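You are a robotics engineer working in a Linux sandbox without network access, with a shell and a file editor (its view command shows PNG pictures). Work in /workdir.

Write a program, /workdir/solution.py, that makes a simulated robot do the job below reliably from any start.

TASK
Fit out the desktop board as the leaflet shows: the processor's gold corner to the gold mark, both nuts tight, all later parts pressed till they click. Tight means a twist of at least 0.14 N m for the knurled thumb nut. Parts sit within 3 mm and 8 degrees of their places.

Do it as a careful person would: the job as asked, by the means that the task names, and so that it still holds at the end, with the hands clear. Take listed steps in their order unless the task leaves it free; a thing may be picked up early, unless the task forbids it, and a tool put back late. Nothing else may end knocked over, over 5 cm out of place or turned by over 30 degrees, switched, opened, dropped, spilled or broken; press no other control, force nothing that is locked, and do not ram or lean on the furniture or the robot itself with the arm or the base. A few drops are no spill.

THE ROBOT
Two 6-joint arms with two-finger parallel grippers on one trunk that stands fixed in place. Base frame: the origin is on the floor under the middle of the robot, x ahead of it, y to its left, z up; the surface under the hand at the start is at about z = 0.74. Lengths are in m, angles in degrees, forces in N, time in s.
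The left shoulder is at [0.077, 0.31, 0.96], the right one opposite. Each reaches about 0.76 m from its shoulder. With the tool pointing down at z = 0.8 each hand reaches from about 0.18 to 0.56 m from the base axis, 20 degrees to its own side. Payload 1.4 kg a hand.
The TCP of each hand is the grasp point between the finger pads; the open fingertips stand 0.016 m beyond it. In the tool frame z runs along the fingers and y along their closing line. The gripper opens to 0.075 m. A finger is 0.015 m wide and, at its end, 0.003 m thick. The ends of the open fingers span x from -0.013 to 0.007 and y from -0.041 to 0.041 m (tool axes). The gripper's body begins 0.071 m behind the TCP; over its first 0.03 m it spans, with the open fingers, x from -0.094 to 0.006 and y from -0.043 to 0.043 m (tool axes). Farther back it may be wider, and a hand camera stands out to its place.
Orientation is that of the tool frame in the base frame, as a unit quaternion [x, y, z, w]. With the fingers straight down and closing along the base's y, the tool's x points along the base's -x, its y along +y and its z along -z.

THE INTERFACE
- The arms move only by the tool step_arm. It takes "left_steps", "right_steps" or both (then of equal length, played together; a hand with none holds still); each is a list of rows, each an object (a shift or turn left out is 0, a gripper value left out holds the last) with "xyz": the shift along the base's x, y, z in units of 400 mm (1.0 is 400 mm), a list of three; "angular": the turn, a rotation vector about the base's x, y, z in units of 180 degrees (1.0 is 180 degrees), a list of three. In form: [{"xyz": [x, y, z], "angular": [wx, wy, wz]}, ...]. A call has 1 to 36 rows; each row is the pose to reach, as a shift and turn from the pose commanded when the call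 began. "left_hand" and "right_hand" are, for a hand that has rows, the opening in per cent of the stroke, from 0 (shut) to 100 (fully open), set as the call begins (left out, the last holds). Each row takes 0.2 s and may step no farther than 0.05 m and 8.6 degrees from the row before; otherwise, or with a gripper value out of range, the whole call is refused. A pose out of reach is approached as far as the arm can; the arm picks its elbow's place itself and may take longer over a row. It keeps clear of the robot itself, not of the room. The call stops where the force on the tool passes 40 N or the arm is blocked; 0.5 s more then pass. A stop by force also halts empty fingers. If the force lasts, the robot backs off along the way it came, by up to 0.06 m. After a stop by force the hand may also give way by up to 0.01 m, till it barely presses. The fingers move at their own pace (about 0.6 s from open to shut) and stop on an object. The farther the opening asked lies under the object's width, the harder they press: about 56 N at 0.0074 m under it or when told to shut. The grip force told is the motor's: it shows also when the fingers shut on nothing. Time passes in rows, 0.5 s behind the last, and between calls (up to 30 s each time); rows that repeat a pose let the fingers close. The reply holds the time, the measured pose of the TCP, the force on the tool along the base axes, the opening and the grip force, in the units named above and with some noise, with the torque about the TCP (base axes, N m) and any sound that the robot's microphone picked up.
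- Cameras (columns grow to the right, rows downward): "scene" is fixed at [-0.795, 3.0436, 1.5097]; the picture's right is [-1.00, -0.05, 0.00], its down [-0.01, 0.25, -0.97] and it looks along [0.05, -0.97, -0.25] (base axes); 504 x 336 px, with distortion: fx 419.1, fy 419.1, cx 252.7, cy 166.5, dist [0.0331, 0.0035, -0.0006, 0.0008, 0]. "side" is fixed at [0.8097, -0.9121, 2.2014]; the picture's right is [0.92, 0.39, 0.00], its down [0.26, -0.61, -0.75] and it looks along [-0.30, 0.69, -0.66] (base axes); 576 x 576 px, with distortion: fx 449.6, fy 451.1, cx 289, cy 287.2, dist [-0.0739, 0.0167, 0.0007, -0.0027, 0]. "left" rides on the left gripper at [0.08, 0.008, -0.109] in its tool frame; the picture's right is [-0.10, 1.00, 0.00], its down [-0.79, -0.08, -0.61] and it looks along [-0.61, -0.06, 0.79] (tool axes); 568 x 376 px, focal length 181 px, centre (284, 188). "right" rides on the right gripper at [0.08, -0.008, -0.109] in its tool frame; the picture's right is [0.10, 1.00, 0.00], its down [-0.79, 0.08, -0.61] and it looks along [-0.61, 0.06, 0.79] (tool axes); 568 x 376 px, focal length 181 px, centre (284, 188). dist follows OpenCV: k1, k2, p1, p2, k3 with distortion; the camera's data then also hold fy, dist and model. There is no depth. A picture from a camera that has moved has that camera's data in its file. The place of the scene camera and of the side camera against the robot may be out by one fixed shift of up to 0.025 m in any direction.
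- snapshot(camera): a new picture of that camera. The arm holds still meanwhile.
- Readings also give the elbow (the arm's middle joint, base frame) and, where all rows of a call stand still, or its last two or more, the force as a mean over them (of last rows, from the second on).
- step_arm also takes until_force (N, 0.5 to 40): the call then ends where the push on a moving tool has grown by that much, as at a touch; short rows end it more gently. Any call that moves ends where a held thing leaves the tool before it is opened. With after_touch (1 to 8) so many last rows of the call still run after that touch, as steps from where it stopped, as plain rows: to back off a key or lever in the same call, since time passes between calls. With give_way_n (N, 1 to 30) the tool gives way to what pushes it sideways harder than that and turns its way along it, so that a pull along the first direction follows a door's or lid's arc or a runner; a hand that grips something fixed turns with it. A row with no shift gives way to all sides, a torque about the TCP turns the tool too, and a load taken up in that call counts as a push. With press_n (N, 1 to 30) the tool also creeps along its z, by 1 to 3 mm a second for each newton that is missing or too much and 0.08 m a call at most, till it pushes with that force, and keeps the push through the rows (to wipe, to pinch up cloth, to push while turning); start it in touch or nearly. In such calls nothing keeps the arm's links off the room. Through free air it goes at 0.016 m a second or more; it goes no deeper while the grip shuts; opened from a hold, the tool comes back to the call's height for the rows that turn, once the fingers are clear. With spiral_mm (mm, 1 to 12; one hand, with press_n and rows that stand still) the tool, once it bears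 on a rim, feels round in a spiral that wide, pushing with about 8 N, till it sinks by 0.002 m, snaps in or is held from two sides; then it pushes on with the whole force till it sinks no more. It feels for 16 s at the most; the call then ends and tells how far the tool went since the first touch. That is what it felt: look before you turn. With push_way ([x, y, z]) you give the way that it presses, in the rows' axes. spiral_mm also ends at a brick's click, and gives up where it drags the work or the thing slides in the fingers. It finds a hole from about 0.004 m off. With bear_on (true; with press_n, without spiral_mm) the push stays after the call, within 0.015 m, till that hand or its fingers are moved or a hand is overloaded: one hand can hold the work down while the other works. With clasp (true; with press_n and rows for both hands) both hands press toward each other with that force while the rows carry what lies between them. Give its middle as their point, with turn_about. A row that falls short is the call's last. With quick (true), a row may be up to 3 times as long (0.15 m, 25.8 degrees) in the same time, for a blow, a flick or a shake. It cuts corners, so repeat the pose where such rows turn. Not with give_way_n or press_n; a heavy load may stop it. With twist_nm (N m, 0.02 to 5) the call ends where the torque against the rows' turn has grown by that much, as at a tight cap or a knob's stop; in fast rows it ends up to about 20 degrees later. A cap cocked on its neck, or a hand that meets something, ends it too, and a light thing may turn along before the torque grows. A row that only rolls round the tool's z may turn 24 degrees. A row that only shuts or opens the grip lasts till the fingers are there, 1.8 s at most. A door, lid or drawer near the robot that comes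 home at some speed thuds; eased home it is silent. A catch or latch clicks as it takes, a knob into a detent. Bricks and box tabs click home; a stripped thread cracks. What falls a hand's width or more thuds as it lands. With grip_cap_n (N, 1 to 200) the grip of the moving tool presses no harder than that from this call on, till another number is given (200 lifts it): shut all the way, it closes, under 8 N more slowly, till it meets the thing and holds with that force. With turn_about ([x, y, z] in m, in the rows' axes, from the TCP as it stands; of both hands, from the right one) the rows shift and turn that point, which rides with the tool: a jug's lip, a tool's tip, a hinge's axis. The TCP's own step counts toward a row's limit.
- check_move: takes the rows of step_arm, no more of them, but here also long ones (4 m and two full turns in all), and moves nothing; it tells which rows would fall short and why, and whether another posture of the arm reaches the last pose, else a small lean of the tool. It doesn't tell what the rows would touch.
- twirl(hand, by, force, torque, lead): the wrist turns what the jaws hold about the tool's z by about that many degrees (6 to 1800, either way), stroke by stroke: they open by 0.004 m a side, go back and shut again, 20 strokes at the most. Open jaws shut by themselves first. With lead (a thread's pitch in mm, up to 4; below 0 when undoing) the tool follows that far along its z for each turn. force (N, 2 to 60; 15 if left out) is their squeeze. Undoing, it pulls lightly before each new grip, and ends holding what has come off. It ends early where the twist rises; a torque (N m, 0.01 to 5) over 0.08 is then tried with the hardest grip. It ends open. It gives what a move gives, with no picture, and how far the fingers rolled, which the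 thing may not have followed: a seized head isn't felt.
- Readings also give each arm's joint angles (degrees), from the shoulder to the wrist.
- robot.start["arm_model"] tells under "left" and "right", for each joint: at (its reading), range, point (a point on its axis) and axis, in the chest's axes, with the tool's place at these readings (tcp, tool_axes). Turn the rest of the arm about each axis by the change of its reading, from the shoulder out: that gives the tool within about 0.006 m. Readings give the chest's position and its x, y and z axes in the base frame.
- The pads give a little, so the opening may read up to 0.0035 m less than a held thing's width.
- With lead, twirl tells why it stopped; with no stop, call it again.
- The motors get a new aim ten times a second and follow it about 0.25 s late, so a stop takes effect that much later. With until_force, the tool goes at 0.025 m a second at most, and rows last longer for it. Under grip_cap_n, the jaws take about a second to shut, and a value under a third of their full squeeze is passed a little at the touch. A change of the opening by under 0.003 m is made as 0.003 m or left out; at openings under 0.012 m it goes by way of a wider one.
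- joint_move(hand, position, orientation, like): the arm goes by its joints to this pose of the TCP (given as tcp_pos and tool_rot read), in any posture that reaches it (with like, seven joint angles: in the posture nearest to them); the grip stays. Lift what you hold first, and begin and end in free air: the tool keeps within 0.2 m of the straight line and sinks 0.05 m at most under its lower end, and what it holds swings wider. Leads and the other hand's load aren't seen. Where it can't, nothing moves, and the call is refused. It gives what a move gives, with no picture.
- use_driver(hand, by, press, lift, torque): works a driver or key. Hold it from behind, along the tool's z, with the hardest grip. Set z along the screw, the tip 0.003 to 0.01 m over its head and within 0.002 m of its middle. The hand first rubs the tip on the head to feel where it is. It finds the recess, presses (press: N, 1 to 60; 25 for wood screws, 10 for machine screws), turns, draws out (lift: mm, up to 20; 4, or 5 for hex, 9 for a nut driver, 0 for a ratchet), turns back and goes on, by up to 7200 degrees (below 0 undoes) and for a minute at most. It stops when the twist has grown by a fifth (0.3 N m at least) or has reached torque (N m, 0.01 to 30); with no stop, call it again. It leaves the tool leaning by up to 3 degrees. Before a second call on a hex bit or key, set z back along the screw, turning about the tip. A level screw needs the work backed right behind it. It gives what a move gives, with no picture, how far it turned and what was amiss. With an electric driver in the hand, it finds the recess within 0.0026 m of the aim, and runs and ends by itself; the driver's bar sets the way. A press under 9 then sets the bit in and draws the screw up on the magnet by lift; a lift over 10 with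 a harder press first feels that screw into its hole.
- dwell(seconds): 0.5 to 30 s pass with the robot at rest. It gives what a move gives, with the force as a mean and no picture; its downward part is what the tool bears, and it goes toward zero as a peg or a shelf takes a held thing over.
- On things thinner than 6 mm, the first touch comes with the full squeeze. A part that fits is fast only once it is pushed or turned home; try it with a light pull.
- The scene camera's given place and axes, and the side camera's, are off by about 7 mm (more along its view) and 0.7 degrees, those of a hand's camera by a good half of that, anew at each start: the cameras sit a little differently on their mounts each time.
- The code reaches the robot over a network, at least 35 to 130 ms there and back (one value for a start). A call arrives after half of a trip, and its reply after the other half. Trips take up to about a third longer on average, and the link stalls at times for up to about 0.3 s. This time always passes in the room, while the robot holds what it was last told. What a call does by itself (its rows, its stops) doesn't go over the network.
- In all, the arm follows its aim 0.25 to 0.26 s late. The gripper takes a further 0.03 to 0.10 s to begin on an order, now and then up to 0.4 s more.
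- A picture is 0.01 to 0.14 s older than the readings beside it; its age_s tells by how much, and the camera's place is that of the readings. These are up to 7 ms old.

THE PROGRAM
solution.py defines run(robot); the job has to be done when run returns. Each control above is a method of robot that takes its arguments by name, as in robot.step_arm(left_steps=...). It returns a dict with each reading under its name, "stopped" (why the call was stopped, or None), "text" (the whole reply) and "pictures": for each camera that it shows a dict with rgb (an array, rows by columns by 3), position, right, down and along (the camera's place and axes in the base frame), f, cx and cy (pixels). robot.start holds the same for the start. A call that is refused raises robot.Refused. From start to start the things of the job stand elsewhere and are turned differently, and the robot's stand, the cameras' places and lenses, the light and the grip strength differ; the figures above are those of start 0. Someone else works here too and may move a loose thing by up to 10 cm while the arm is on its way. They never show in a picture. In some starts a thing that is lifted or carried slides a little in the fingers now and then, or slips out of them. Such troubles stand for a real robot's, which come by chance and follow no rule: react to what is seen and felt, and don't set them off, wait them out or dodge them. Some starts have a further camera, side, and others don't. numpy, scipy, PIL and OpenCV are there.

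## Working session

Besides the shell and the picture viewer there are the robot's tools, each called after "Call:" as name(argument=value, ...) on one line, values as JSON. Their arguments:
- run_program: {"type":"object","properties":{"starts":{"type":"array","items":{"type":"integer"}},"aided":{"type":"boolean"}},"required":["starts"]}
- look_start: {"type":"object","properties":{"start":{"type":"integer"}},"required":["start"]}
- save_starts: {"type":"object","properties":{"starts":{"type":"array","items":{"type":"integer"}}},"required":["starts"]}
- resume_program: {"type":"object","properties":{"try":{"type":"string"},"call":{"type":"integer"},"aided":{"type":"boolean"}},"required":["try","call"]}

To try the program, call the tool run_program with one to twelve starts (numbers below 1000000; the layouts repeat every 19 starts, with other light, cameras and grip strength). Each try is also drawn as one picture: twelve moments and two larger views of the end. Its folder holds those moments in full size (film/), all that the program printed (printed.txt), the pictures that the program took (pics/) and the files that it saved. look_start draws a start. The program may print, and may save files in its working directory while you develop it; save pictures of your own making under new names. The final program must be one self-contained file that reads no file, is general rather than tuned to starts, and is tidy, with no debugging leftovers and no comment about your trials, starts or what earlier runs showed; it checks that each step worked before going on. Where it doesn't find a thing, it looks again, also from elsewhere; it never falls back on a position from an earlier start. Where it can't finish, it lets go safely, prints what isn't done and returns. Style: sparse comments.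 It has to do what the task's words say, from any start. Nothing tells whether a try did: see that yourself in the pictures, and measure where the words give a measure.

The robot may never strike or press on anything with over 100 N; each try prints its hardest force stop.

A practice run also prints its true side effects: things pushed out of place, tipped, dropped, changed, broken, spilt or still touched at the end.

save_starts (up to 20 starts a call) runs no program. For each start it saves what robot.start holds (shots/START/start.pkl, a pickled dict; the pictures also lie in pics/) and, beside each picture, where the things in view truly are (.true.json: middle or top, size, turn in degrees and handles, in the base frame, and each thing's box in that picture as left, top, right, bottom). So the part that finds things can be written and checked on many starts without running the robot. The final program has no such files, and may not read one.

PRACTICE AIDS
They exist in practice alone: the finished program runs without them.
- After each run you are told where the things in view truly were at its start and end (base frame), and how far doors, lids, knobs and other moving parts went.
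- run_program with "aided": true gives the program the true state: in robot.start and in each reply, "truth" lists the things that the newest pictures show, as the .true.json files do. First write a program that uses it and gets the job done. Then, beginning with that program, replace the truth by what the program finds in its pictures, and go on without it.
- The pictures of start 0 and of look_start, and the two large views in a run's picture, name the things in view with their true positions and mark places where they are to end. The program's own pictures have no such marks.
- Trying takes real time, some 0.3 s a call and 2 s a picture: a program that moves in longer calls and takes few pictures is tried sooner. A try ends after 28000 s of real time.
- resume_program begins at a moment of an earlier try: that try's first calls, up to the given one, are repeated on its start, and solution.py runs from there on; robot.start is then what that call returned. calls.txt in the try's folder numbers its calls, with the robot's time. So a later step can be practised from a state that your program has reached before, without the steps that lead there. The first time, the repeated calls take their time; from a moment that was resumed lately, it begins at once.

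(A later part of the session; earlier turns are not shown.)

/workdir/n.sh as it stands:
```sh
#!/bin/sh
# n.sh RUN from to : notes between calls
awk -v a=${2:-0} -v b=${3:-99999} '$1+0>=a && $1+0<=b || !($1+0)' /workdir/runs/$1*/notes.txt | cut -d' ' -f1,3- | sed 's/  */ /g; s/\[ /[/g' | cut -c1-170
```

```bash
cd /workdir && cat src/q_job.py && cat x16.py && cat src/z_dev.py
```

```text
# ---------------------------------------------------------------- the job

class Job(Fitter):
    def fetch(self, part):
        """Picks a part up. Tells the hand that holds it."""
        for hand in self.hands.values():
            if hand.part is part:
                return hand
        if any(hand.part for hand in self.hands.values()):
            raise Stuck('a hand is not free')
        if part.fetches and part.T is not None:
            self.make_room(part)
        part.fetches += 1
        for _ in range(7):
            self.locate(part)
            hand = self.pick(part, self.planner(part))
            if hand:
                part.fetches = 0
                return hand
        part.decoys.append(part.middle)
        part.lose(part.middle)
        raise Stuck('the %s could not be picked up' % part.kind.name)

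    def make_room(self, part):
        """Lays the video card down elsewhere if it stands between the hands and a part."""
        for card in self.scene.parts:
            if card.kind.name == 'video card' and card.state == 'home' and part.state == 'loose':
                if norm(card.middle - part.middle) < 0.17 and part.middle[0] > card.middle[0] - 0.02:
                    self.lay_down(self.arrange(card)[0])

    def arrange(self, part):
        """Fetches the part and passes it on till a hand can seat it. Tells that hand, the seat that it can reach, and the terrain."""
        hand, misses = self.fetch(part), 0
        planner = self.planner(part)
        for _ in range(7):
            self.in_hand(hand, [hand.look()], self.scene.around())
            cost, seat = self.seating(hand, planner.terrain, self.scene.board)
            step = planner.best({hand.side: (hand.grasp, np.zeros(1), cost)})
            note('next', cost, step.cost, step.taker is not None, step.rest is not None)
            if step.side is None or misses > 2:
                break
            if step.rest is not None:
                self.set_down(hand, step.rest, planner.terrain)
                hand = self.fetch(part)
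                planner = self.planner(part)
            elif step.taker is None:
                return hand, seat, planner.terrain
            elif self.hand_over(hand, step, planner.terrain):
                hand = hand.other
            else:
                planner.grasps.shun(step.taker.G[0])
                planner, misses = self.planner(part), misses + 1
        raise Stuck('there is no way to get the %s to its place' % part.kind.name)

    def insert(self, part):
        """Brings a part into its seat and lets go of it."""
        part.layings = 0
        for offsets in np.split(SEARCH, 3):
            hand, seat, terrain = self.arrange(part)
            if self.seat(hand, seat, terrain, offsets):
                if not part.fast and self.sits(part, hand.look()):
                    part.fast = not part.kind.clicks and not part.kind.stop
                return
        self.grasps(part.kind).shun(hand.grasp.G[0])
        raise Stuck('the %s does not go into its place' % part.kind.name)

    def waits(self, part):
        """Whether a nut is run down and has to wait for the other one, so that the cooler stays level."""
        fellows = [p for p in self.scene.parts if p.kind is part.kind and p.state != 'seated']
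        return part.state == 'seated' and part.turns > LOOSE_TURNS and bool(fellows)

    def fasten(self, part):
        if part.kind.stop:
            alone = any(p.kind is part.kind and p.state != 'seated' for p in self.scene.parts)
            return self.screw(part, LOOSE_TURNS if alone else MOST_TURNS)
        for _ in range(2):
            hand = self.press_home(part)
            if part.fast or not self.sits(part, hand.look()):
                return
        part.state = 'astray'

    def free_hands(self):
        for hand in list(self.hands.values()) * 2:
            try:
                if hand.part is not None:
                    self.lay_down(hand)
            except Slipped:
                self.mislay(hand)
            except Exception as trouble:
                note('STUCK', trouble if isinstance(trouble, Stuck) else traceback.format_exc()[-700:])
                print('The %s hand cannot let go: %s' % (hand.side, trouble))

    def mislay(self, hand):
        """Gives up a part that has left the fingers."""
        part, place = hand.part, apply(hand.load, hand.part.model.middle)
        note('SLIP', part.kind.name, hand.load)
        hand.part = None
        part.lose(np.r_[place[:2], TABLE_Z + 0.01])
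        hand.glide(shifted(hand.tool, 0.02 * Z))

    def fit_part(self, part):
        """Some tries to bring a part into its seat and make it fast."""
        for _ in range(3):
            if part.fast or self.waits(part):
                return
            try:
                if part.state != 'seated':
                    self.insert(part)
                if part.state == 'seated' and not part.fast:
                    self.fasten(part)
            except Slipped as slip:
                self.mislay(slip.hand)
            except Exception as trouble:
                note('STUCK', trouble if isinstance(trouble, Stuck) else traceback.format_exc()[-700:])
                print('Trouble with the %s: %s' % (part.kind.name, trouble))
                self.free_hands()

    def work(self):
        self.survey()
        for step in self.steps:
            parts = [part for part in self.scene.parts if part.kind in step]
            for part in parts * 3:
                self.fit_part(part)
            if not all(part.fast for part in parts):
                raise Stuck('a step of the leaflet could not be finished')

    def withdraw(self):
        """Lets go of everything and takes the hands out of the way."""
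        for hand in self.hands.values():
            try:
                self.free_hands()
                hand.park(self.scene.terrain() if self.scene else Terrain([], 0.83))
            except Exception as trouble:
                print('The %s hand stays where it is: %s' % (hand.side, trouble))


def run(robot):
    job = Job(robot)
    try:
        job.work()
    except Exception as trouble:
        print('Stopped:', trouble)
    job.withdraw()
    undone = [part.kind.name for part in job.scene.parts if not part.fast] if job.scene else ['everything']
    print('Not done: ' + ', '.join(undone) if undone else 'The board is fitted out.')
LATE=('memory','secur','buzz','start','wire','netw','video')
def run(robot):
    job=begin(robot);m=re.search(r'start(\d+)',os.getcwd());late=int(m[1])%2 if m else int(robot.start['left_tcp_pos'][0]*1e4)%2
    print('late' if late else 'early',os.getcwd()[-30:])
    guard(job,lambda:(job.survey(),save(job,'after_survey'),whole(job,LATE if late else None,skip=('thumb nut',),budget=260,minutes=48)))

import pickle, time, os, traceback, resource
np.set_printoptions(precision=2, suppress=True, linewidth=170)
class Budget(BaseException): pass
BEGAN = time.time(); LIMIT = []; LOG = []; NOW = [0, 0]; SHOTS = []
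class Spy:
    def __init__(s, robot, n=0): s._r, s.start, s.Refused, s.n = robot, robot.start, robot.Refused, n
    def __getattr__(s, name):
        def call(**kw):
            s.n += 1
            if LIMIT and (s.n > LIMIT[0] or time.time() > LIMIT[1]): LIMIT.clear(); s.n -= 1; raise Budget()
            r = getattr(s._r, name)(**kw)
            if name == 'snapshot': TRUTH[:] = (lambda t: t['things'] if isinstance(t, dict) else t)(r.get('truth') or [])
            NOW[:] = s.n, r.get('t', NOW[1])
            t = ' | '.join(x for x in extra(r).split(' | ') if 'allow a turn' not in x and 'so far' not in x).replace('; the commanded pose is now the measured one','') if name != 'snapshot' else ''
            if t: note('!!', t[:300])
            LOG.append((s.n, name, {k: v for k, v in kw.items() if 'steps' not in k}, {k: v for k, v in r.items() if k != 'pictures'}))
            return r
        return call
    def __reduce__(s): return (int, (s.n,))
def extra(r):
    return ' | '.join(l for l in r['text'].split('\n') if not re.match(r'(t:|chest|(left|right)[_ ](tcp_pos|tool_rot|ft_|grip_w|finger_f|joint|elbow|mean))', l))
def plain(o): return {k: v for k, v in o.__dict__.items()}
import sys,types
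def _register():
    m=sys.modules['sol']=types.ModuleType('sol');m.__dict__.update(globals())
    for c in list(globals().values()):
        if isinstance(c,type) and c.__module__==__name__: c.__module__='sol'
        if isinstance(c,types.FunctionType) and c.__module__==__name__: c.__module__='sol'
def dump(o,name): _register();pickle.dump(o,open(name,'wb'))
class _Load(pickle.Unpickler):
    def find_class(s,m,n): return globals()[n] if m in('sol','__main__') and n in globals() else super().find_class(m,n)
def undump(name): _register();return _Load(open(name,'rb')).load()
def mmdeg(d): return np.r_[d[:3]*1e3,d[3:]/DEG]

def fmt(a):
    if isinstance(a,list) and a and isinstance(a[0],float): return ' '.join('%.1f'%x for x in a)+';'
    if isinstance(a,(list,tuple)): return '('+' '.join(fmt(x) for x in a)+')'
    if isinstance(a,np.ndarray):
        if a.shape==(4,4): return 'at%s z%s y%s'%((a[:3,3]*1e3).round().astype(int),a[:3,2].round(2),a[:3,1].round(2))
        if a.shape==(6,) and a.dtype.kind=='i': return ''.join('+' if x>0 else '-' for x in a)
        if a.shape==(6,): return str(mmdeg(a).round(1))
        return str((a*1e3).round(1))+'mm' if a.dtype.kind=='f' and abs(a).max()<.09 else str(a.round(2))
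    if isinstance(a,(float,np.floating)): return '%.1fmm'%(a*1e3) if 0<abs(a)<.09 else '%.2f'%a if abs(a)<20 else '%.0f'%a
    return str(a)
RUNS=[];TRUTH=[]
NAMES={'processor':'processor','socket frame':'frame','cooler':'finned','thumb nut':'nut','fan':'cooler fan','memory stick':'memory','start button':'start','security module':'secur'}
def err(part,T):
    th=TRUTH
    if not th: return ''
    m=apply(T,part.model.middle);th=[t for t in th if NAMES.get(part.kind.name,part.kind.name) in t['name']]
    if not th: return 'E?'
    t=min(th,key=lambda t:norm(m-t['centre']))
    return 'E(%.0f %.0f %.0f t%.0f/%.0f)'%(*(m-t['centre'])*1e3,np.arccos(np.clip(T[2,2],-1,1))/DEG,t['tilt'])
def note(*a,view=None,show=()):
    if a[0]=='run': return RUNS.append(a[1:]+(NOW[0],))
    open('notes.txt','a').write('%d %.0fs '%tuple(NOW)+' '.join(fmt(x) for x in a)+'\n')
    if view is not None: SHOTS.append((NOW[0],a[0],dict(plain(view),hand=None,arm=None,palm=None,backdrop=None,strange=None,blocked=None,pixels=cv2.imencode('.jpg',view.pixels,[1,94,cv2.IMWRITE_JPEG_SAMPLING_FACTOR,cv2.IMWRITE_JPEG_SAMPLING_FACTOR_444])[1]),[([k.name for k in JOB[0].kinds if k.model is m],T) for m,T in show]))
JOB=[]
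def save(job,name='state',logs=True):
    lib=job.library;job.library={};sc=job.scene
    if sc:
        for v in sc.views: v.backdrop=v.strange=None
        keep=sc.views,sc.floor;sc.floor=None
        if name!='after_survey': sc.views=[]
    dump(job,name+'.pkl');job.library=lib
    if sc: sc.views,sc.floor=keep
    if SHOTS or LOG: dump((SHOTS,LOG,RUNS),'log_%05d.pkl'%NOW[0]);SHOTS.clear();LOG.clear();RUNS.clear()
    note('saved',name,'cpu %.0f'%time.process_time(),'rss %d'%(resource.getrusage(0).ru_maxrss>>10))
def logs(run,a=0,b=99999):
    import glob
    out=[[],[],[]];first=0
    for f in sorted(glob.glob(glob.glob('/workdir/runs/%s*'%run)[0]+'/log_*.pkl')):
        last=int(f[-9:-4])
        if last>=a and first<=b:
            for o,x in zip(out,undump(f)): o+=x
        first=last
    return out
def resume(robot,path):
    KINDS=leaflet();job=undump(path);spy=Spy(robot,job.hands['left'].robot);JOB[:]=[job]
    for h in job.hands.values(): h.robot=spy
    for k in job.kinds:
        new=[n for st in KINDS for n in st if n.name==k.name][0];k.__dict__.update(new.__dict__)
    for p in job.scene.parts: p.model=p.kind.model;p.__dict__.setdefault('presses',0);p.__dict__.setdefault('layings',0);p.__dict__.setdefault('drags',[0,0]);p.__dict__.setdefault('fetches',0)
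    job.scene.floor=Terrain([(BOARD,job.scene.board)]+job.scene.pads)
    for h in job.hands.values(): h.__dict__.setdefault('adrift',False);h.__dict__.setdefault('board',None)
    return job
def begin(robot):
    job=Job(Spy(robot));JOB[:]=[job];return job
def shot(view,name): cv2.imwrite(name+'.png',view.pixels[::-1,::-1,::-1])

def guard(job,f):
    import traceback
    try: f()
    except Exception as e: note('EXC',traceback.format_exc()[-500:] if not isinstance(e,Stuck) else repr(e));print('EXC',repr(e)[:200],NOW)
    save(job)
def nth(job,name,k):
    kind=[q for q in job.kinds if q.name==name][0];return [p for p in job.scene.parts if p.kind is kind][k]

def whole(job,names=None,skip=(),budget=210,minutes=85):
    res=[]
    for step in job.steps:
        parts=[p for p in job.scene.parts if p.kind in step]
        for part in parts+parts[:1]*bool(step[0].stop):
            kind=part.kind;k=[p for p in parts if p.kind is kind].index(part)
            if names and not any(kind.name.startswith(n) for n in names) and part.state!='seated':
                job.scene.walls.append((kind.model,job.scene.board@part.seat));continue
            if part.fast or kind.name in skip or time.time()>BEGAN+minutes*60: continue
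            note('=====',kind.name,k);t=NOW[0];LIMIT[:]=[t+budget+(160 if kind.stop else 0),BEGAN+minutes*60+240]
            try: job.fit_part(part)
            except (Exception,Budget) as e: note('EXC',traceback.format_exc()[-600:] if not isinstance(e,(Stuck,Budget)) else repr(e))
            LIMIT.clear();ok=part.fast or job.waits(part);res.append('%s:%d'%(kind.name[:4] if ok else kind.name[:4].upper(),NOW[0]-t))
            if not ok:
                note('FAILED' if time.time()<BEGAN+minutes*60+240 else 'TIME',kind.name)
                if time.time()>BEGAN+minutes*60: break
                for h in job.hands.values():
                    if h.part is not None:
                        try: h.glide(shifted(h.tool,.02*Z));job.lay_down(h)
                        except Exception as e:
                            note('DROPPED',repr(e))
                            if h.part is not None: h.part.lose(None);h.part=None
                            h.grip(.075)
                if kind.name=='cooler': skip=skip+('thumb nut','fan')
                if kind.name=='thumb nut': skip=skip+('thumb nut',)
            save(job,'after_'+kind.name.replace(' ','_')+str(k or ''),False)
    note('RESULT',' '.join(res));print(' '.join(res));save(job)
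```

```bash
cd /workdir && cat src/o_pick.py
```

```text
# ---------------------------------------------------------------- taking hold

EASY_REACH, DRAG_FORCE, HIDDEN = 0.63, 6, 0.15
TIP = np.array([-0.75, 0, 15.5]) * MM


def squared(G, planned):
    """A measured grasp as the closing fingers leave it: centred between them and square to them."""
    miss = planned @ inv(G)
    slip, turned = ANCHOR - apply(miss, ANCHOR), -rotvec(miss[:3, :3])[1]
    return pose(ry(turned), ANCHOR + slip * (1, 0, 1)) @ shifted(planned, -ANCHOR)


class Beside:
    """The room beside a hand that holds a part in the air."""

    def __init__(self, terrain, hand):
        self.terrain, self.hand, self.from_tool, self.from_part = terrain, hand, inv(hand.tool), inv(hand.load)

    def clearance(self, poses, balls):
        points, model = apply(poses, balls[:, :3]), self.hand.part.model
        beyond = abs(apply(self.from_part, points) - model.middle) - (model.high - model.low) / 2
        gaps = np.min([*hand_distance(apply(self.from_tool, points), self.hand.opening), norm(np.maximum(beyond, 0))], 0)
        return np.minimum((gaps - balls[:, 3]).min(1), self.terrain.clearance(poses, balls))

    def way_out(self, T, opening):
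        """How far open fingers have to draw back to be clear."""
        depths = np.arange(0.008, 0.06, 0.002)
        swept = np.vstack([opened(FINGER_BALLS, opening * share) for share in (0, 0.5, 1)])
        clear = self.clearance(T @ pose(p=-np.outer(depths, Z)), swept) > 0.005
        return depths[clear.argmax() if clear.any() else -1]


class Handler(Lookout):
    """Picks parts up, passes them from hand to hand and lays them down."""

    library = {}

    def grasps(self, kind):
        if kind not in self.library:
            self.library = {kind: grasps_of(kind)}
        return self.library[kind]

    def planner(self, part):
        return Planner(self.cal, self.scene, part, self.grasps(part.kind))

    def widest(self, T, grasp, terrain, least):
        """The widest opening for a grasp that leaves the fingers room."""
        slacks = np.linspace(min(least, grasp.play[0]), grasp.play[0], 6)
        room = terrain.clearance(shifted(T, 0.004 * Z), opened(FINGER_BALLS, grasp.width[0] + slacks))
        return min(grasp.width[0] + slacks[np.argmax(np.minimum(np.minimum(room, 0.006), slacks / 2) + 0.01 * slacks)], 0.075)

    def approach(self, hand, part, grasp, room, way, depth, doubts, around, safe, slack=0):
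        """Brings the open fingers round a part from depth away. Tells whether they got there."""
        prior, short = part.T, 0
        weights = np.array([1, min(0.005 / max(hand.opening - grasp.width[0], 0.001), 1), 1])
        for tries in range(6):
            view = self.look(hand)
            uncover(view, part.middle)
            fit = seek(part.sight, prior, *[doubt + 2 * self.unsteadiness(view, prior) for doubt in doubts], [view], lambda v: v.hand + around)
            note('again', '%.2f/%.2f/%.1f' % (fit.look, fit.share, fit.seen) + '!' * fit.surprise, difference(fit.T, prior), err(part, fit.T), 1e3 * np.sqrt(np.diag(self.unsteadiness(view, prior))[:3]), view=view, show=[(part.model, fit.T)])
            part.T = fit.T if fit.sure or not fit.surprise else part.T
            if part.kind.apart(part.T, prior)[0] > 0.012 or not safe(fit):
                return False
            T = part.T @ inv(grasp.G[0])
            hand.run_in(T, room, way, depth)
            miss = apply(inv(T) @ hand.tool, ANCHOR) - ANCHOR
            note('arrive', miss)
            if norm(miss * weights) < 0.0015 + 0.0003 * tries + slack:
                return True
            miss = T[:3, :3] @ miss
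            short += miss @ way < -0.003
            if short == 2 and way[2] == -1 and norm(miss[:2]) < 0.003 < miss[2] < 0.009:
                prior = shifted(prior, 0.7 * miss[2] * Z)
            hand.glide(shifted(T, -way * (depth + 0.008)), 0.012)
            if short > 3:
                break
        return False

    def close(self, hand, part, grasp, T, bounds):
        """Shuts the fingers on the part at the pose T. Tells whether they hold it at its width."""
        held = hand.shut()
        note('shut', hand.opening, grasp.width, hand.reply[hand.side + '_finger_force'])
        if not held or not bounds[0] < hand.opening - grasp.width[0] < bounds[1]:
            return False
        hand.part, part.state = part, 'held'
        hand.prior = squared(inv(hand.tool) @ T, grasp.G[0])
        hand.grasp = Grasps(hand.prior[None].copy(), grasp.width, grasp.cost, grasp.play)
        return True

    def descend(self, hand, part, grasp, opening, depth, slack=0):
        """Comes down on a lying part from depth above. Tells whether the fingers got there."""
        terrain = self.scene.terrain()
        self.go(hand, shifted(part.T @ inv(grasp.G[0]), (depth + 0.012) * Z), terrain, opening)
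        home = part.state == 'home'
        doubts = [lying_doubt(part, part.T, *doubt) for doubt in ((2, 0.8, 0.7, 1.5), (6, 1, 2, 2 if home else 8))]
        return self.approach(hand, part, grasp, terrain, -Z, depth, doubts, self.scene.around([part]),
                             lambda fit: fit.sure or fit.seen < HIDDEN or home and fit.look > 0.35 and not fit.surprise, slack)

    def lift(self, hand, part, entry, grasp, around, over=0.0008):
        """Comes down on a part as entry says, and lifts it in a grasp. Tells the hand if it then holds the part."""
        kind, terrain, T = part.kind, self.scene.terrain(), part.T @ inv(entry.G[0])
        opening, depth = self.widest(T, entry, around, PICKING), np.arange(0.008, 0.07, 0.004)
        depth = depth[np.argmax(terrain.clearance(shifted(T, np.outer(depth, Z)), hand_balls(opening + 0.004)) - 0.007 > -depth / 15)]
        depth = max(depth, apply(part.T, kind.hull)[:, 2].max() - apply(T, FINGER_BALLS[:, :3])[:, 2].min() + 0.003)
        note('pick', kind.name, hand.side, T, entry.width[0], opening, depth)
        if not self.descend(hand, part, entry, opening, depth):
            return None
        held = self.close(hand, part, grasp, part.T @ inv(entry.G[0]) @ grasp.G[0], (-0.0048 - over, over))
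        if not held:
            hand.grip(opening)
        hand.glide(shifted(hand.tool, (depth + 0.012) * Z))
        return hand if held else None

    def pick(self, part, planner):
        """Takes the part from where it lies. Tells the hand that holds it, if one does."""
        grasps, kind, loose = planner.grasps, part.kind, planner.loose
        poses = part.T @ kind.twins[:1 if kind.turns else None]
        standing = kind.name == 'video card' and part.state == 'home'
        ways = [grasps] + [grasps.leaning(angle * DEG) for angle in (12, 20, 28) if standing]
        rate = lambda side, choice: rate_picks(self.cal, side, choice, poses, planner.terrain, loose)
        rated = {side: np.array([rate(side, way).min(0) + way.cost for way in ways]) for side in SIDE}
        step = planner.best({side: (grasps, rated[side].min(0), planner.ends[side] - grasps.cost) for side in SIDE})
        note('plan', step.cost, step.taker is not None, step.rest is not None)
        far = min(norm((part.middle - shoulder(side))[:2]) for side in SIDE) - EASY_REACH
        if far > 0.02 and step.cost > min(ends.min() for ends in planner.ends.values()) + 9 and self.drag(part, planner, step.cost - 7):
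            return None
        if step.side is None:
            if not self.move_aside(part, planner.terrain) and (far > 0.02 or not self.drag(part, planner)):
                raise Stuck('the %s lies out of reach' % kind.name)
            return None
        k = np.argmin(abs(grasps.G - step.grasp.G).sum((1, 2)))
        way = ways[rated[step.side][:, k].argmin()]
        part.T = poses[rate(step.side, way[[k]]).argmin()]
        hand = self.lift(self.hands[step.side], part, way[[k]], step.grasp, planner.terrain, 0.0008 if way is grasps else 0.006)
        if hand is None:
            grasps.shun(step.grasp.G[0])
        return hand

    def touches(self, part, way, R, tips):
        """Poses of the shut fingers for drawing a part along a way, with their costs: hooked over its far edge, or on its top."""
        middle, outline = part.middle, apply(part.T, part.kind.hull)
        own, floor, across = Terrain([(Model(part.kind.body), part.T)], 0), outline[:, 2].min(), np.cross(way, Z)
        steps = np.arange(-0.02, 0.08, 0.001)
        heights = own.height(middle - np.outer(steps, way) + np.outer((-0.006, 0, 0.006), across)[:, None])
        ends = np.where(heights > floor + 0.002, steps, 0).max(1)
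        top = heights[:, steps > ends.max() - 0.01].max()
        level, fingers = max(top - 0.007, floor + 0.001), FINGER_BALLS[:, :3] @ R.transpose(0, 2, 1) - tips[:, None]
        behind = ends.max() + 0.003 + np.where(fingers[..., 2] < top + 0.002 - level, fingers @ way, 0).max(1)
        askew = 250 * np.ptp(ends) + 3 * abs(R[:, :, 2] @ across) + 2 * abs(R[:, :, 0] @ way)
        yield pose(R, middle * (1, 1, 0) + level * Z - np.outer(behind, way) - tips), askew, top - level + 0.008
        for step, height in zip(steps[:41:5], heights.min(0)[:41:5]):
            if height > outline[:, 2].max() - 0.005:
                foot = ((outline[outline[:, 2] < floor + 0.0015] - middle) @ way).max() + step
                tipping = 5 * lack(foot, 0.008 + 0.7 * (height - floor)) + 30 * abs(step)
                yield pose(R, middle * (1, 1, 0) - step * way + (height + 0.002) * Z - tips), 9 + tipping + np.zeros(len(R)), 0

    def slides(self, part, planner, home):
        """Free shifts of a part on the table, each with roughly the cost of going on from where it ends."""
        middle, outline, found = part.middle, apply(part.T, part.kind.hull), []
        for way in rz(np.arctan2(*(middle - home)[1::-1]) + np.arange(90, 271, 15) * DEG) @ X:
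            shifts = np.outer(np.arange(0.005, 0.091, 0.005), way)
            free = planner.terrain.height(outline + shifts[:, None], 3).max(1) < outline[:, 2].min() + 0.003
            aside = abs(apply(inv(self.scene.board), outline + shifts[:, None])[..., 1] - self.scene.mat[:, 1].mean()).max(1)
            shifts = shifts[np.cumprod(free & (aside <= max(aside[0], np.ptp(self.scene.mat[:, 1]) / 2 - 0.005))) > 0][:1:-4]
            if len(shifts):
                cost = planner.prospects(shifted(part.T, shifts)) + 60 * np.maximum(norm((middle + shifts - home)[:, :2]) - EASY_REACH + 0.03, 0)
                found.append((cost.min(), shifts[np.argmin(cost + 15 * norm(shifts))]))
        return found

    def draggings(self, hand, part, planner, most):
        """The ways to draw a part to a better place, each as its cost, the hand, the touch, the shift and the depth of the hook."""
        middle, home = part.middle, shoulder(hand.side)
        yaw, tilt, roll = np.random.default_rng(0).uniform((-65, 15, -110), (65, 75, 110), (9000, 3)).T * DEG
        R = pointing(np.arctan2(*(middle - home)[1::-1]) + yaw, tilt, roll)
        R = R[self.cal.reach(hand.side, pose(R, middle - R @ TIP + 0.02 * (home - middle)))[1] > 0][:2000]
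        tips = FINGER_BALLS[(R[:, 2] @ FINGER_BALLS[:, :3].T).argmin(1), :3]
        R, tips = R[tips[:, 2] > 0.014], (R @ tips[..., None])[tips[:, 2] > 0.014, :, 0]
        now = planner.prospects(part.T[None])[0] + 60 * max(norm((middle - home)[:2]) - EASY_REACH + 0.03, 0)
        for after, shift in self.slides(part, planner, home) if len(R) else ():
            way = shift / norm(shift)
            for tools, cost, depth in self.touches(part, way, R, tips) if after < min(most, now - 0.6) else ():
                touches = Grasps(inv(tools) @ part.T, np.zeros(len(R)), cost + after + 4 * part.drags[bool(depth)], np.zeros(len(R)))
                for share in (0, 1, 0.5):
                    T = shifted(part.T, share * shift + 0.001 * Z)[None]
                    touches.cost = touches.cost + rate_holds(self.cal, hand.side, touches, T, planner.terrain, 0, planner.loose, 1)[0] / 2
                    touches = touches[np.argsort(touches.cost)[:np.isfinite(touches.cost).sum()][:200]]
                    if not len(touches):
                        break
                else:
                    yield touches.cost[0], hand, touches[[0]], shift + 0.004 * way * bool(depth), depth

    def drag(self, part, planner, most=np.inf):
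        """Draws a part with the shut fingertips to where the rest costs less than most. Tells whether there was a way to try it."""
        found = [way for hand in self.hands.values() for way in self.draggings(hand, part, planner, most)]
        if not found:
            return False
        _, hand, touch, shift, depth = min(found, key=lambda f: f[0])
        note('drag', hand.side, _, part.T @ inv(touch.G[0]), shift, depth)
        part.drags[bool(depth)] += 1
        if self.descend(hand, part, touch, 0, max(depth, 0.008), 0.002):
            point = apply(hand.tool, TIP)
            force = 2 * (point[2] < TABLE_Z + 0.008) if depth else DRAG_FORCE
            if force:
                hand.push(point, (force / 2, hand.sink(0.003, point)))
            path = hand.line(hand.tool, shifted(hand.tool, shift), 0.005)
            hand.drive(hand.ahead(path) + np.array([hand.bearing(force, point, q) - hand.aim_for(q) for q in path[1:]]))
            note('dragged', apply(hand.tool, TIP) - point, hand.force)
            went = apply(hand.tool, TIP) - point
            part.T = shifted(part.T, went * (1, 1, 0) * (0.85 if went[2] > -0.012 else 0.3))
            part.lose(part.middle)
            hand.relax(apply(hand.tool, TIP))
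            hand.glide(shifted(hand.tool, 0.012 * Z - 0.004 * shift / norm(shift)))
        hand.glide(shifted(hand.tool, 0.025 * Z))
        return True

    def move_aside(self, part, terrain):
        """Takes a part that lies awkwardly in whatever way it can be had, and lays it down elsewhere. Tells whether it could try."""
        found, middle, corners = [], part.middle, np.vstack([apply(part.T, solid.corners) for solid in part.kind.body])
        yaw, tilt, roll, rise = [g.ravel() for g in np.meshgrid(
            np.arange(-63, 64, 7) * DEG, np.arange(0, 59, 2) * DEG, np.arange(-90, 91, 15) * DEG, np.arange(0, 9, 1.5) * MM)]
        for hand in self.hands.values():
            R = pointing(np.arctan2(*(middle - shoulder(hand.side))[1::-1]) + yaw, tilt, roll)
            width = np.ptp(R[:, :, 1] @ corners.T, axis=1)
            G = inv(pose(R, middle + np.outer(rise - 0.001, Z) - R @ ANCHOR)) @ part.T
            holds = Grasps(G, width, 300 * rise + 60 * width + 6 * abs(R[:, 2, 1]), np.minimum(0.075 - width, 0.016))[width < WIDEST]
            cost = rate_stations(self.cal, hand.side, holds, part.T[None], terrain, PICKING)[0] + holds.cost if len(holds) else []
            found += [(cost[k], hand, holds[[k]]) for k in varied(np.array(cost), 10)[:1]]
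        if found:
            _, hand, hold = min(found, key=lambda f: f[0])
            if self.lift(hand, part, hold, hold, terrain, 0.012):
                self.lay_down(hand)
        return bool(found)

    def hand_over(self, giver, step, terrain):
        """Passes the part to the other hand. Tells whether that has taken it."""
        taker, part, scene = giver.other, giver.part, self.scene
        self.go(giver, step.meeting, terrain)
        own = self.in_hand(giver, [giver.look()], scene.around())
        part.T, width, unknown = giver.load, step.taker.width[0], own.covariance * 2
        T, expected = part.T @ inv(step.taker.G[0]), part.T
        opening, room = width + min(HANDING, step.taker.play[0]), Beside(terrain, giver)
        depth = room.way_out(T, opening)
        note('hand over', giver.side, giver.tool, T, width, depth, hands_apart(giver.grasp, step.taker))
        doubt = unknown + about(part.T, part.middle, spread(1.8, 1.2))

        def safe(fit):
            slip = unknown @ np.linalg.solve(doubt, difference(part.T, expected))
            giver.grasp.G[0] = giver.prior = inv(giver.tool) @ moved(expected, slip)
            return (fit.sure or own.sure) and hands_apart(giver.grasp, step.taker)[0] > 0.0008

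        if hands_apart(giver.grasp, step.taker)[0] < 0.0008:
            return False
        try:
            taker.travel(T @ pose(p=-max(STAND_OFF, depth + 0.015) * Z), terrain, opening)
        except Stuck:
            note('no way to meet')
            return False
        taken = (self.approach(taker, part, step.taker, room, T[:3, 2], depth, (doubt, 6 * doubt), scene.around(), safe)
                 and self.close(taker, part, step.taker, part.T, (-0.003, 0.0015) if part.kind.turns else (-0.0016, 0)))
        keeper, leaver = (taker, giver) if taken else (giver, taker)
        leaver.part = None
        leaver.grip(giver.grasp.width[0] + min(HANDING, giver.grasp.play[0]) if taken else opening)
        depth = Beside(terrain, keeper).way_out(leaver.tool, leaver.opening)
        leaver.glide(leaver.tool @ pose(p=-max(STAND_OFF, depth + 0.015) * Z))
        leaver.park(terrain)
        return taken

    def release(self, hand, T, terrain, state):
        part, hand.part, hand.droop = hand.part, None, np.zeros(6)
        hand.grip(self.widest(hand.tool, hand.grasp, terrain, LETTING_GO))
        part.T, part.state, part.trust = T, state, 1
        depth = apply(T, part.kind.hull)[:, 2].max() - apply(hand.tool, FINGER_BALLS[:, :3])[:, 2].min()
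        hand.glide(shifted(hand.tool, (depth + 0.02) * Z))

    def set_down(self, hand, T, terrain):
        self.go(hand, shifted(T, 0.012 * Z) @ inv(hand.grasp.G[0]), terrain)
        hand.run_in(shifted(T, 0.007 * Z) @ inv(hand.grasp.G[0]), terrain)
        hand.sink(hand.load[2, 3] - T[2, 3] + 0.001, T[:3, 3])
        note('lay down', T, hand.load)
        part = hand.part
        part.layings += 1
        self.release(hand, shifted(T, (hand.load[:3, 3] - T[:3, 3]) * (1, 1, 0)), terrain, 'loose')
        part.T = self.scene.settle(part.kind, part.T)

    def lay_down(self, hand):
        """Puts the held part on a free place of the mat or the rack: on a rest if it can, else as low as the fingers allow."""
        kind, planner, yaws = hand.part.kind, self.planner(hand.part), np.arange(12)[:, None] * 30 * DEG
        spots = planner.spots(0.025)
        spots = spots[norm((spots - shoulder(hand.side))[:, :2]) < EASY_REACH - 0.03]
        steady, tilted, others = [
            np.vstack([kind.lying(rest, yaws, spots, tilt).reshape(-1, 4, 4) for rest in rests for tilt in tilts]) for rests, tilts in (
                (kind.steady, [np.eye(3)]), (kind.steady, [turn(k, a * DEG) for k in (0, 1) for a in (-14, 14)]), (RESTS, [np.eye(3)]))]
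        upright = np.vstack([pose(pointing(yaw, 15 * DEG), spots) for yaw in yaws[:, 0]]) @ hand.grasp.G[0]
        outline = np.vstack([kind.hull, apply(inv(hand.grasp.G[0]), opened(FINGER_BALLS, hand.opening)[:, :3])])
        upright[:, 2, 3] = np.tile(spots[:, 2], 12) - (outline @ upright[0, 2, :3]).min()
        for poses in map(planner.free, (steady, tilted, others, upright)):
            poses = poses[np.argsort(norm(poses[:, :2, 3] - (0.39, 0.12 * SIDE[hand.side])))[:4000]]
            cost = rate_holds(self.cal, hand.side, hand.grasp, shifted(poses, 0.002 * Z), planner.terrain, LETTING_GO, planner.loose)[:, 0]
            chosen = varied(cost, 120) if len(cost) else []
            if len(chosen):
                chosen = chosen[np.argsort(cost[chosen] + planner.prospects(poses[chosen]))[:20]]
                best = chosen[np.argmin(cost[chosen] + planner.roughly(planner.prospects, poses[chosen]))]
                return self.set_down(hand, poses[best], planner.terrain)
        raise Stuck('there is no place to lay the %s down' % kind.name)
```

```bash
cd /workdir && ./n.sh 048_start114 356 616 | grep -v " board \| arrive\| sink " | cut -c1-200 | head -90
```

```text
356 saved after_long_heat_sink1 cpu 173 rss 357
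356 ===== clock cell 0
360 examine clock cell ((0.70 0.69 1)) at[587 236 745] z[-0. -0. 1.] y[0.03 1. 0. ] E(0 -0 0 t0/0)
360 plan 1.72 False False
360 pick clock cell left at[587 237 771] z[-0.01 -0.5 -0.87] y[1. -0.03 0. ] 3.2mm 19.2mm 13.3mm
362 again 0.56/0.68/1.0! [1.1 -2.5 -0.1 -0. 0. 0.2] E(1 -3 0 t0/0) [0.63 0.88 0.45]
365 again 0.67/0.84/1.0 [0.9 -1.1 -0.2 -0. 0. -0.2] E(1 -1 -0 t0/0) [0.63 0.88 0.5 ]
368 again 0.57/0.88/1.0 [2.1 -0.8 0.1 -0. -0. 0. ] E(2 -1 0 t0/0) [0.61 0.87 0.48]
370 shut 1.9mm [3.2]mm 56
372 in hand 0.93/0.94/0.9 [0.1 -0.2 -0.5 0.1 0.5 -0.1]
372 next [1.24] 1.24 False False
373 watch at[418 55 849] z[0.79 0. -0.61] y[-0.61 -0.09 -0.79]
374 !! right hand out of reach, approached as far as the arm can: row 21 (row 21: the arm would meet the other arm; short by 0.003 m and 0.0 degrees) | the right forearm 
375 !! the left forearm leant on something, up to 7 N
376 !! the right forearm leant on something, up to 5 N
378 in hand 0.50/0.84/1.0 [1.6 0. -0.8 -0.2 -0.4 0.1]
378 in hand 0.50/0.84/1.0 [1.6 0. -0.8 -0.2 -0.4 0.1]
379 !! left hand out of reach, approached as far as the arm can: row 4 (row 4: the arm would meet the other arm; short by 0.003 m and 1.0 degrees) | the left forearm lean
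380 !! the right forearm leant on something, up to 9 N
381 !! the left forearm leant on something, up to 5 N
383 line up [1.4 -3.7]mm 6.3mm 0.00
384 line up [-0.5 0.9]mm 4.4mm 0.00
386 in hand 0.67/0.79/1.0 [1. 0.1 -0.4 -0.7 -0.2 0.1]
386 in hand 0.67/0.79/1.0 [1. 0.1 -0.4 -0.7 -0.2 0.1]
386 line up [0.8 0.7]mm 4.7mm 0.00
387 line up [0.8 0.4]mm 4.4mm 0.00
389 in hand 0.78/0.88/1.0 [0.9 0.2 0.1 -0.8 -0.2 0.1]
389 in hand 0.78/0.88/1.0 [0.9 0.2 0.1 -0.8 -0.2 0.1]
389 line up [1.8 0.2]mm 4.0mm 0.00
390 line up [-0.4 -0.3]mm -0.5mm 0.00
392 in hand 0.76/0.89/0.9 [0.6 0.1 0.4 -0.6 -0.2 0.2]
392 in hand 0.76/0.89/0.9 [0.6 0.1 0.4 -0.6 -0.2 0.2]
392 line up [-4.6 -1.7]mm -0.6mm 0.00
393 line up [1. 0.8]mm 14.2mm 0.00
394 line up [3.7 -2. ]mm 10.3mm 0.0mm
395 line up [2.9 -0.7]mm 25.4mm 0.3mm
396 line up [4.8 -1.5]mm 24.6mm 0.3mm
397 line up [-0.7 0.3]mm 3.6mm 0.00
399 in hand 0.57/0.79/1.0 [1. -0.1 0.3 -0.5 0.2 -0. ]
399 in hand 0.57/0.79/1.0 [1. -0.1 0.3 -0.5 0.2 -0. ]
399 line up [-2.6 0.8]mm 3.7mm 0.00
400 line up [0.9 0.3]mm 6.8mm 0.00
402 in hand 0.68/0.89/0.9 [-0.6 -0.1 -1.2 -0.4 -0. -0.2]
402 in hand 0.68/0.89/0.9 [-0.6 -0.1 -1.2 -0.4 -0. -0.2]
402 line up [-1.4 0.7]mm 8.1mm 0.00
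402 line up [-1.4 0.7]mm 8.1mm 0.00
406 in hand 0.53/0.89/0.9 [0.2 0.1 0. -0.4 -0.2 0.2]
406 in hand 0.53/0.89/0.9 [0.2 0.1 0. -0.4 -0.2 0.2]
406 peck -6.8mm [-10.1 3.4 -4. 0.3 1.4 0.3] 0.8mm E(-0 -1 -2 t1/2)
409 line up [-12.4 5.3]mm -11.6mm 0.4mm
410 line up [-4.5 1.5]mm -11.9mm 0.00
411 line up [-6.7 2.3]mm -6.9mm 0.00
412 line up [-4.1 1.2]mm 16.6mm 0.00
413 !! stopped in row 4 (left hand): the force on the tool passed its limit at 40 N (the readings are from after the stop)
415 line up [1.7 -1.4]mm -9.1mm 0.4mm
416 line up [-9.8 1.8]mm -5.8mm 0.1mm
417 line up [-7.9 0.5]mm -10.0mm 0.0mm
418 line up [-16.1 5.2]mm -8.3mm 0.4mm
419 !! stopped in row 2 (left hand): the force on the tool passed its limit at 40 N (the readings are from after the stop)
421 line up [-15.6 5.8]mm -14.0mm 0.5mm
423 !! stopped in row 3 (left hand): the force on the tool passed its limit at 40 N (the readings are from after the stop)
425 line up [-10. 2.]mm -13.1mm 0.5mm
425 line up [-10. 2.]mm -13.1mm 0.5mm
426 !! stopped in row 5 (left hand): the force on the tool passed its limit at 40 N (the readings are from after the stop)
429 in hand 0.66/0.83/0.9! [0.5 -0.1 -0.6 -1.2 1.2 -0.3]
429 next [2.59] 2.59 False False
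431 watch at[448 57 889] z[0.65 0.66 -0.36] y[-0.33 0.68 0.65]
434 in hand 0.70/0.89/0.9! [-1.1 0. -3.5 0.8 -1.9 -0.9]
434 in hand 0.70/0.89/0.9! [-1.1 0. -3.5 0.8 -1.9 -0.9]
436 in hand 0.82/0.86/0.9 [-0.1 -0. 0. 0. -0.1 0. ]
436 next [7.] 7.00 False False
438 watch at[444 23 869] z[0.58 0.21 -0.79] y[-0.04 0.97 0.22]
441 in hand 0.60/0.91/0.9 [0.1 0.2 0.3 -0. 0.1 0.2]
441 in hand 0.60/0.91/0.9 [0.1 0.2 0.3 -0. 0.1 0.2]
442 line up [-1.2 -0.9]mm -2.2mm 0.00
443 line up [-1. 0.]mm -1.7mm 0.00
444 line up [0.2 -1.2]mm 0.2mm 0.00
446 in hand 0.74/0.80/1.0! [2.6 1.7 1. -4. -4.5 4. ]
446 in hand 0.74/0.80/1.0! [2.6 1.7 1. -4. -4.5 4. ]
446 line up [0.2 1.5]mm -2.3mm 1.0mm
447 !! stopped in row 6 (left hand): the force on the tool passed its limit at 40 N (the readings are from after the stop)
449 STUCK the clock cell does not go into its place
453 lay down at[387 89 740] z[0. 0. 1.] y[-0.87 -0.5 0. ] at[384 91 739] z[0.01 -0.02 1. ] y[-0.87 -0.5 0. ]
458 examine clock cell ((0.35 0.49 1)) at[382 91 740] z[0. -0. 1.] y[-0.87 -0.5 0. ] E(1 -10 8 t0/90)
460 examine clock cell ((0.64 0.64 1)) at[382 99 740] z[0.01 -0.07 1. ] y[-0.98 -0.22 -0.01] E(1 -2 8 t4/90)
460 plan 0.97 False False
460 pick clock cell left at[380 97 767] z[-0.42 -0.03 -0.91] y[-0.22 0.97 0.07] 3.2mm 19.2mm 13.0mm
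463 again 0.46/0.84/1.0! [-0.1 -4.1 -0.1 0.5 0. 2. ] E(1 -6 8 t4/90) [0.64 0.63 0.41]
465 shut 0.00 [3.2]mm 43
470 examine clock cell ((0.48 0.48 1)) at[380 95 740] z[0.01 -0.08 1. ] y[-0.96 -0.26 -0.01] E(-1 -6 7 t5/90)
```

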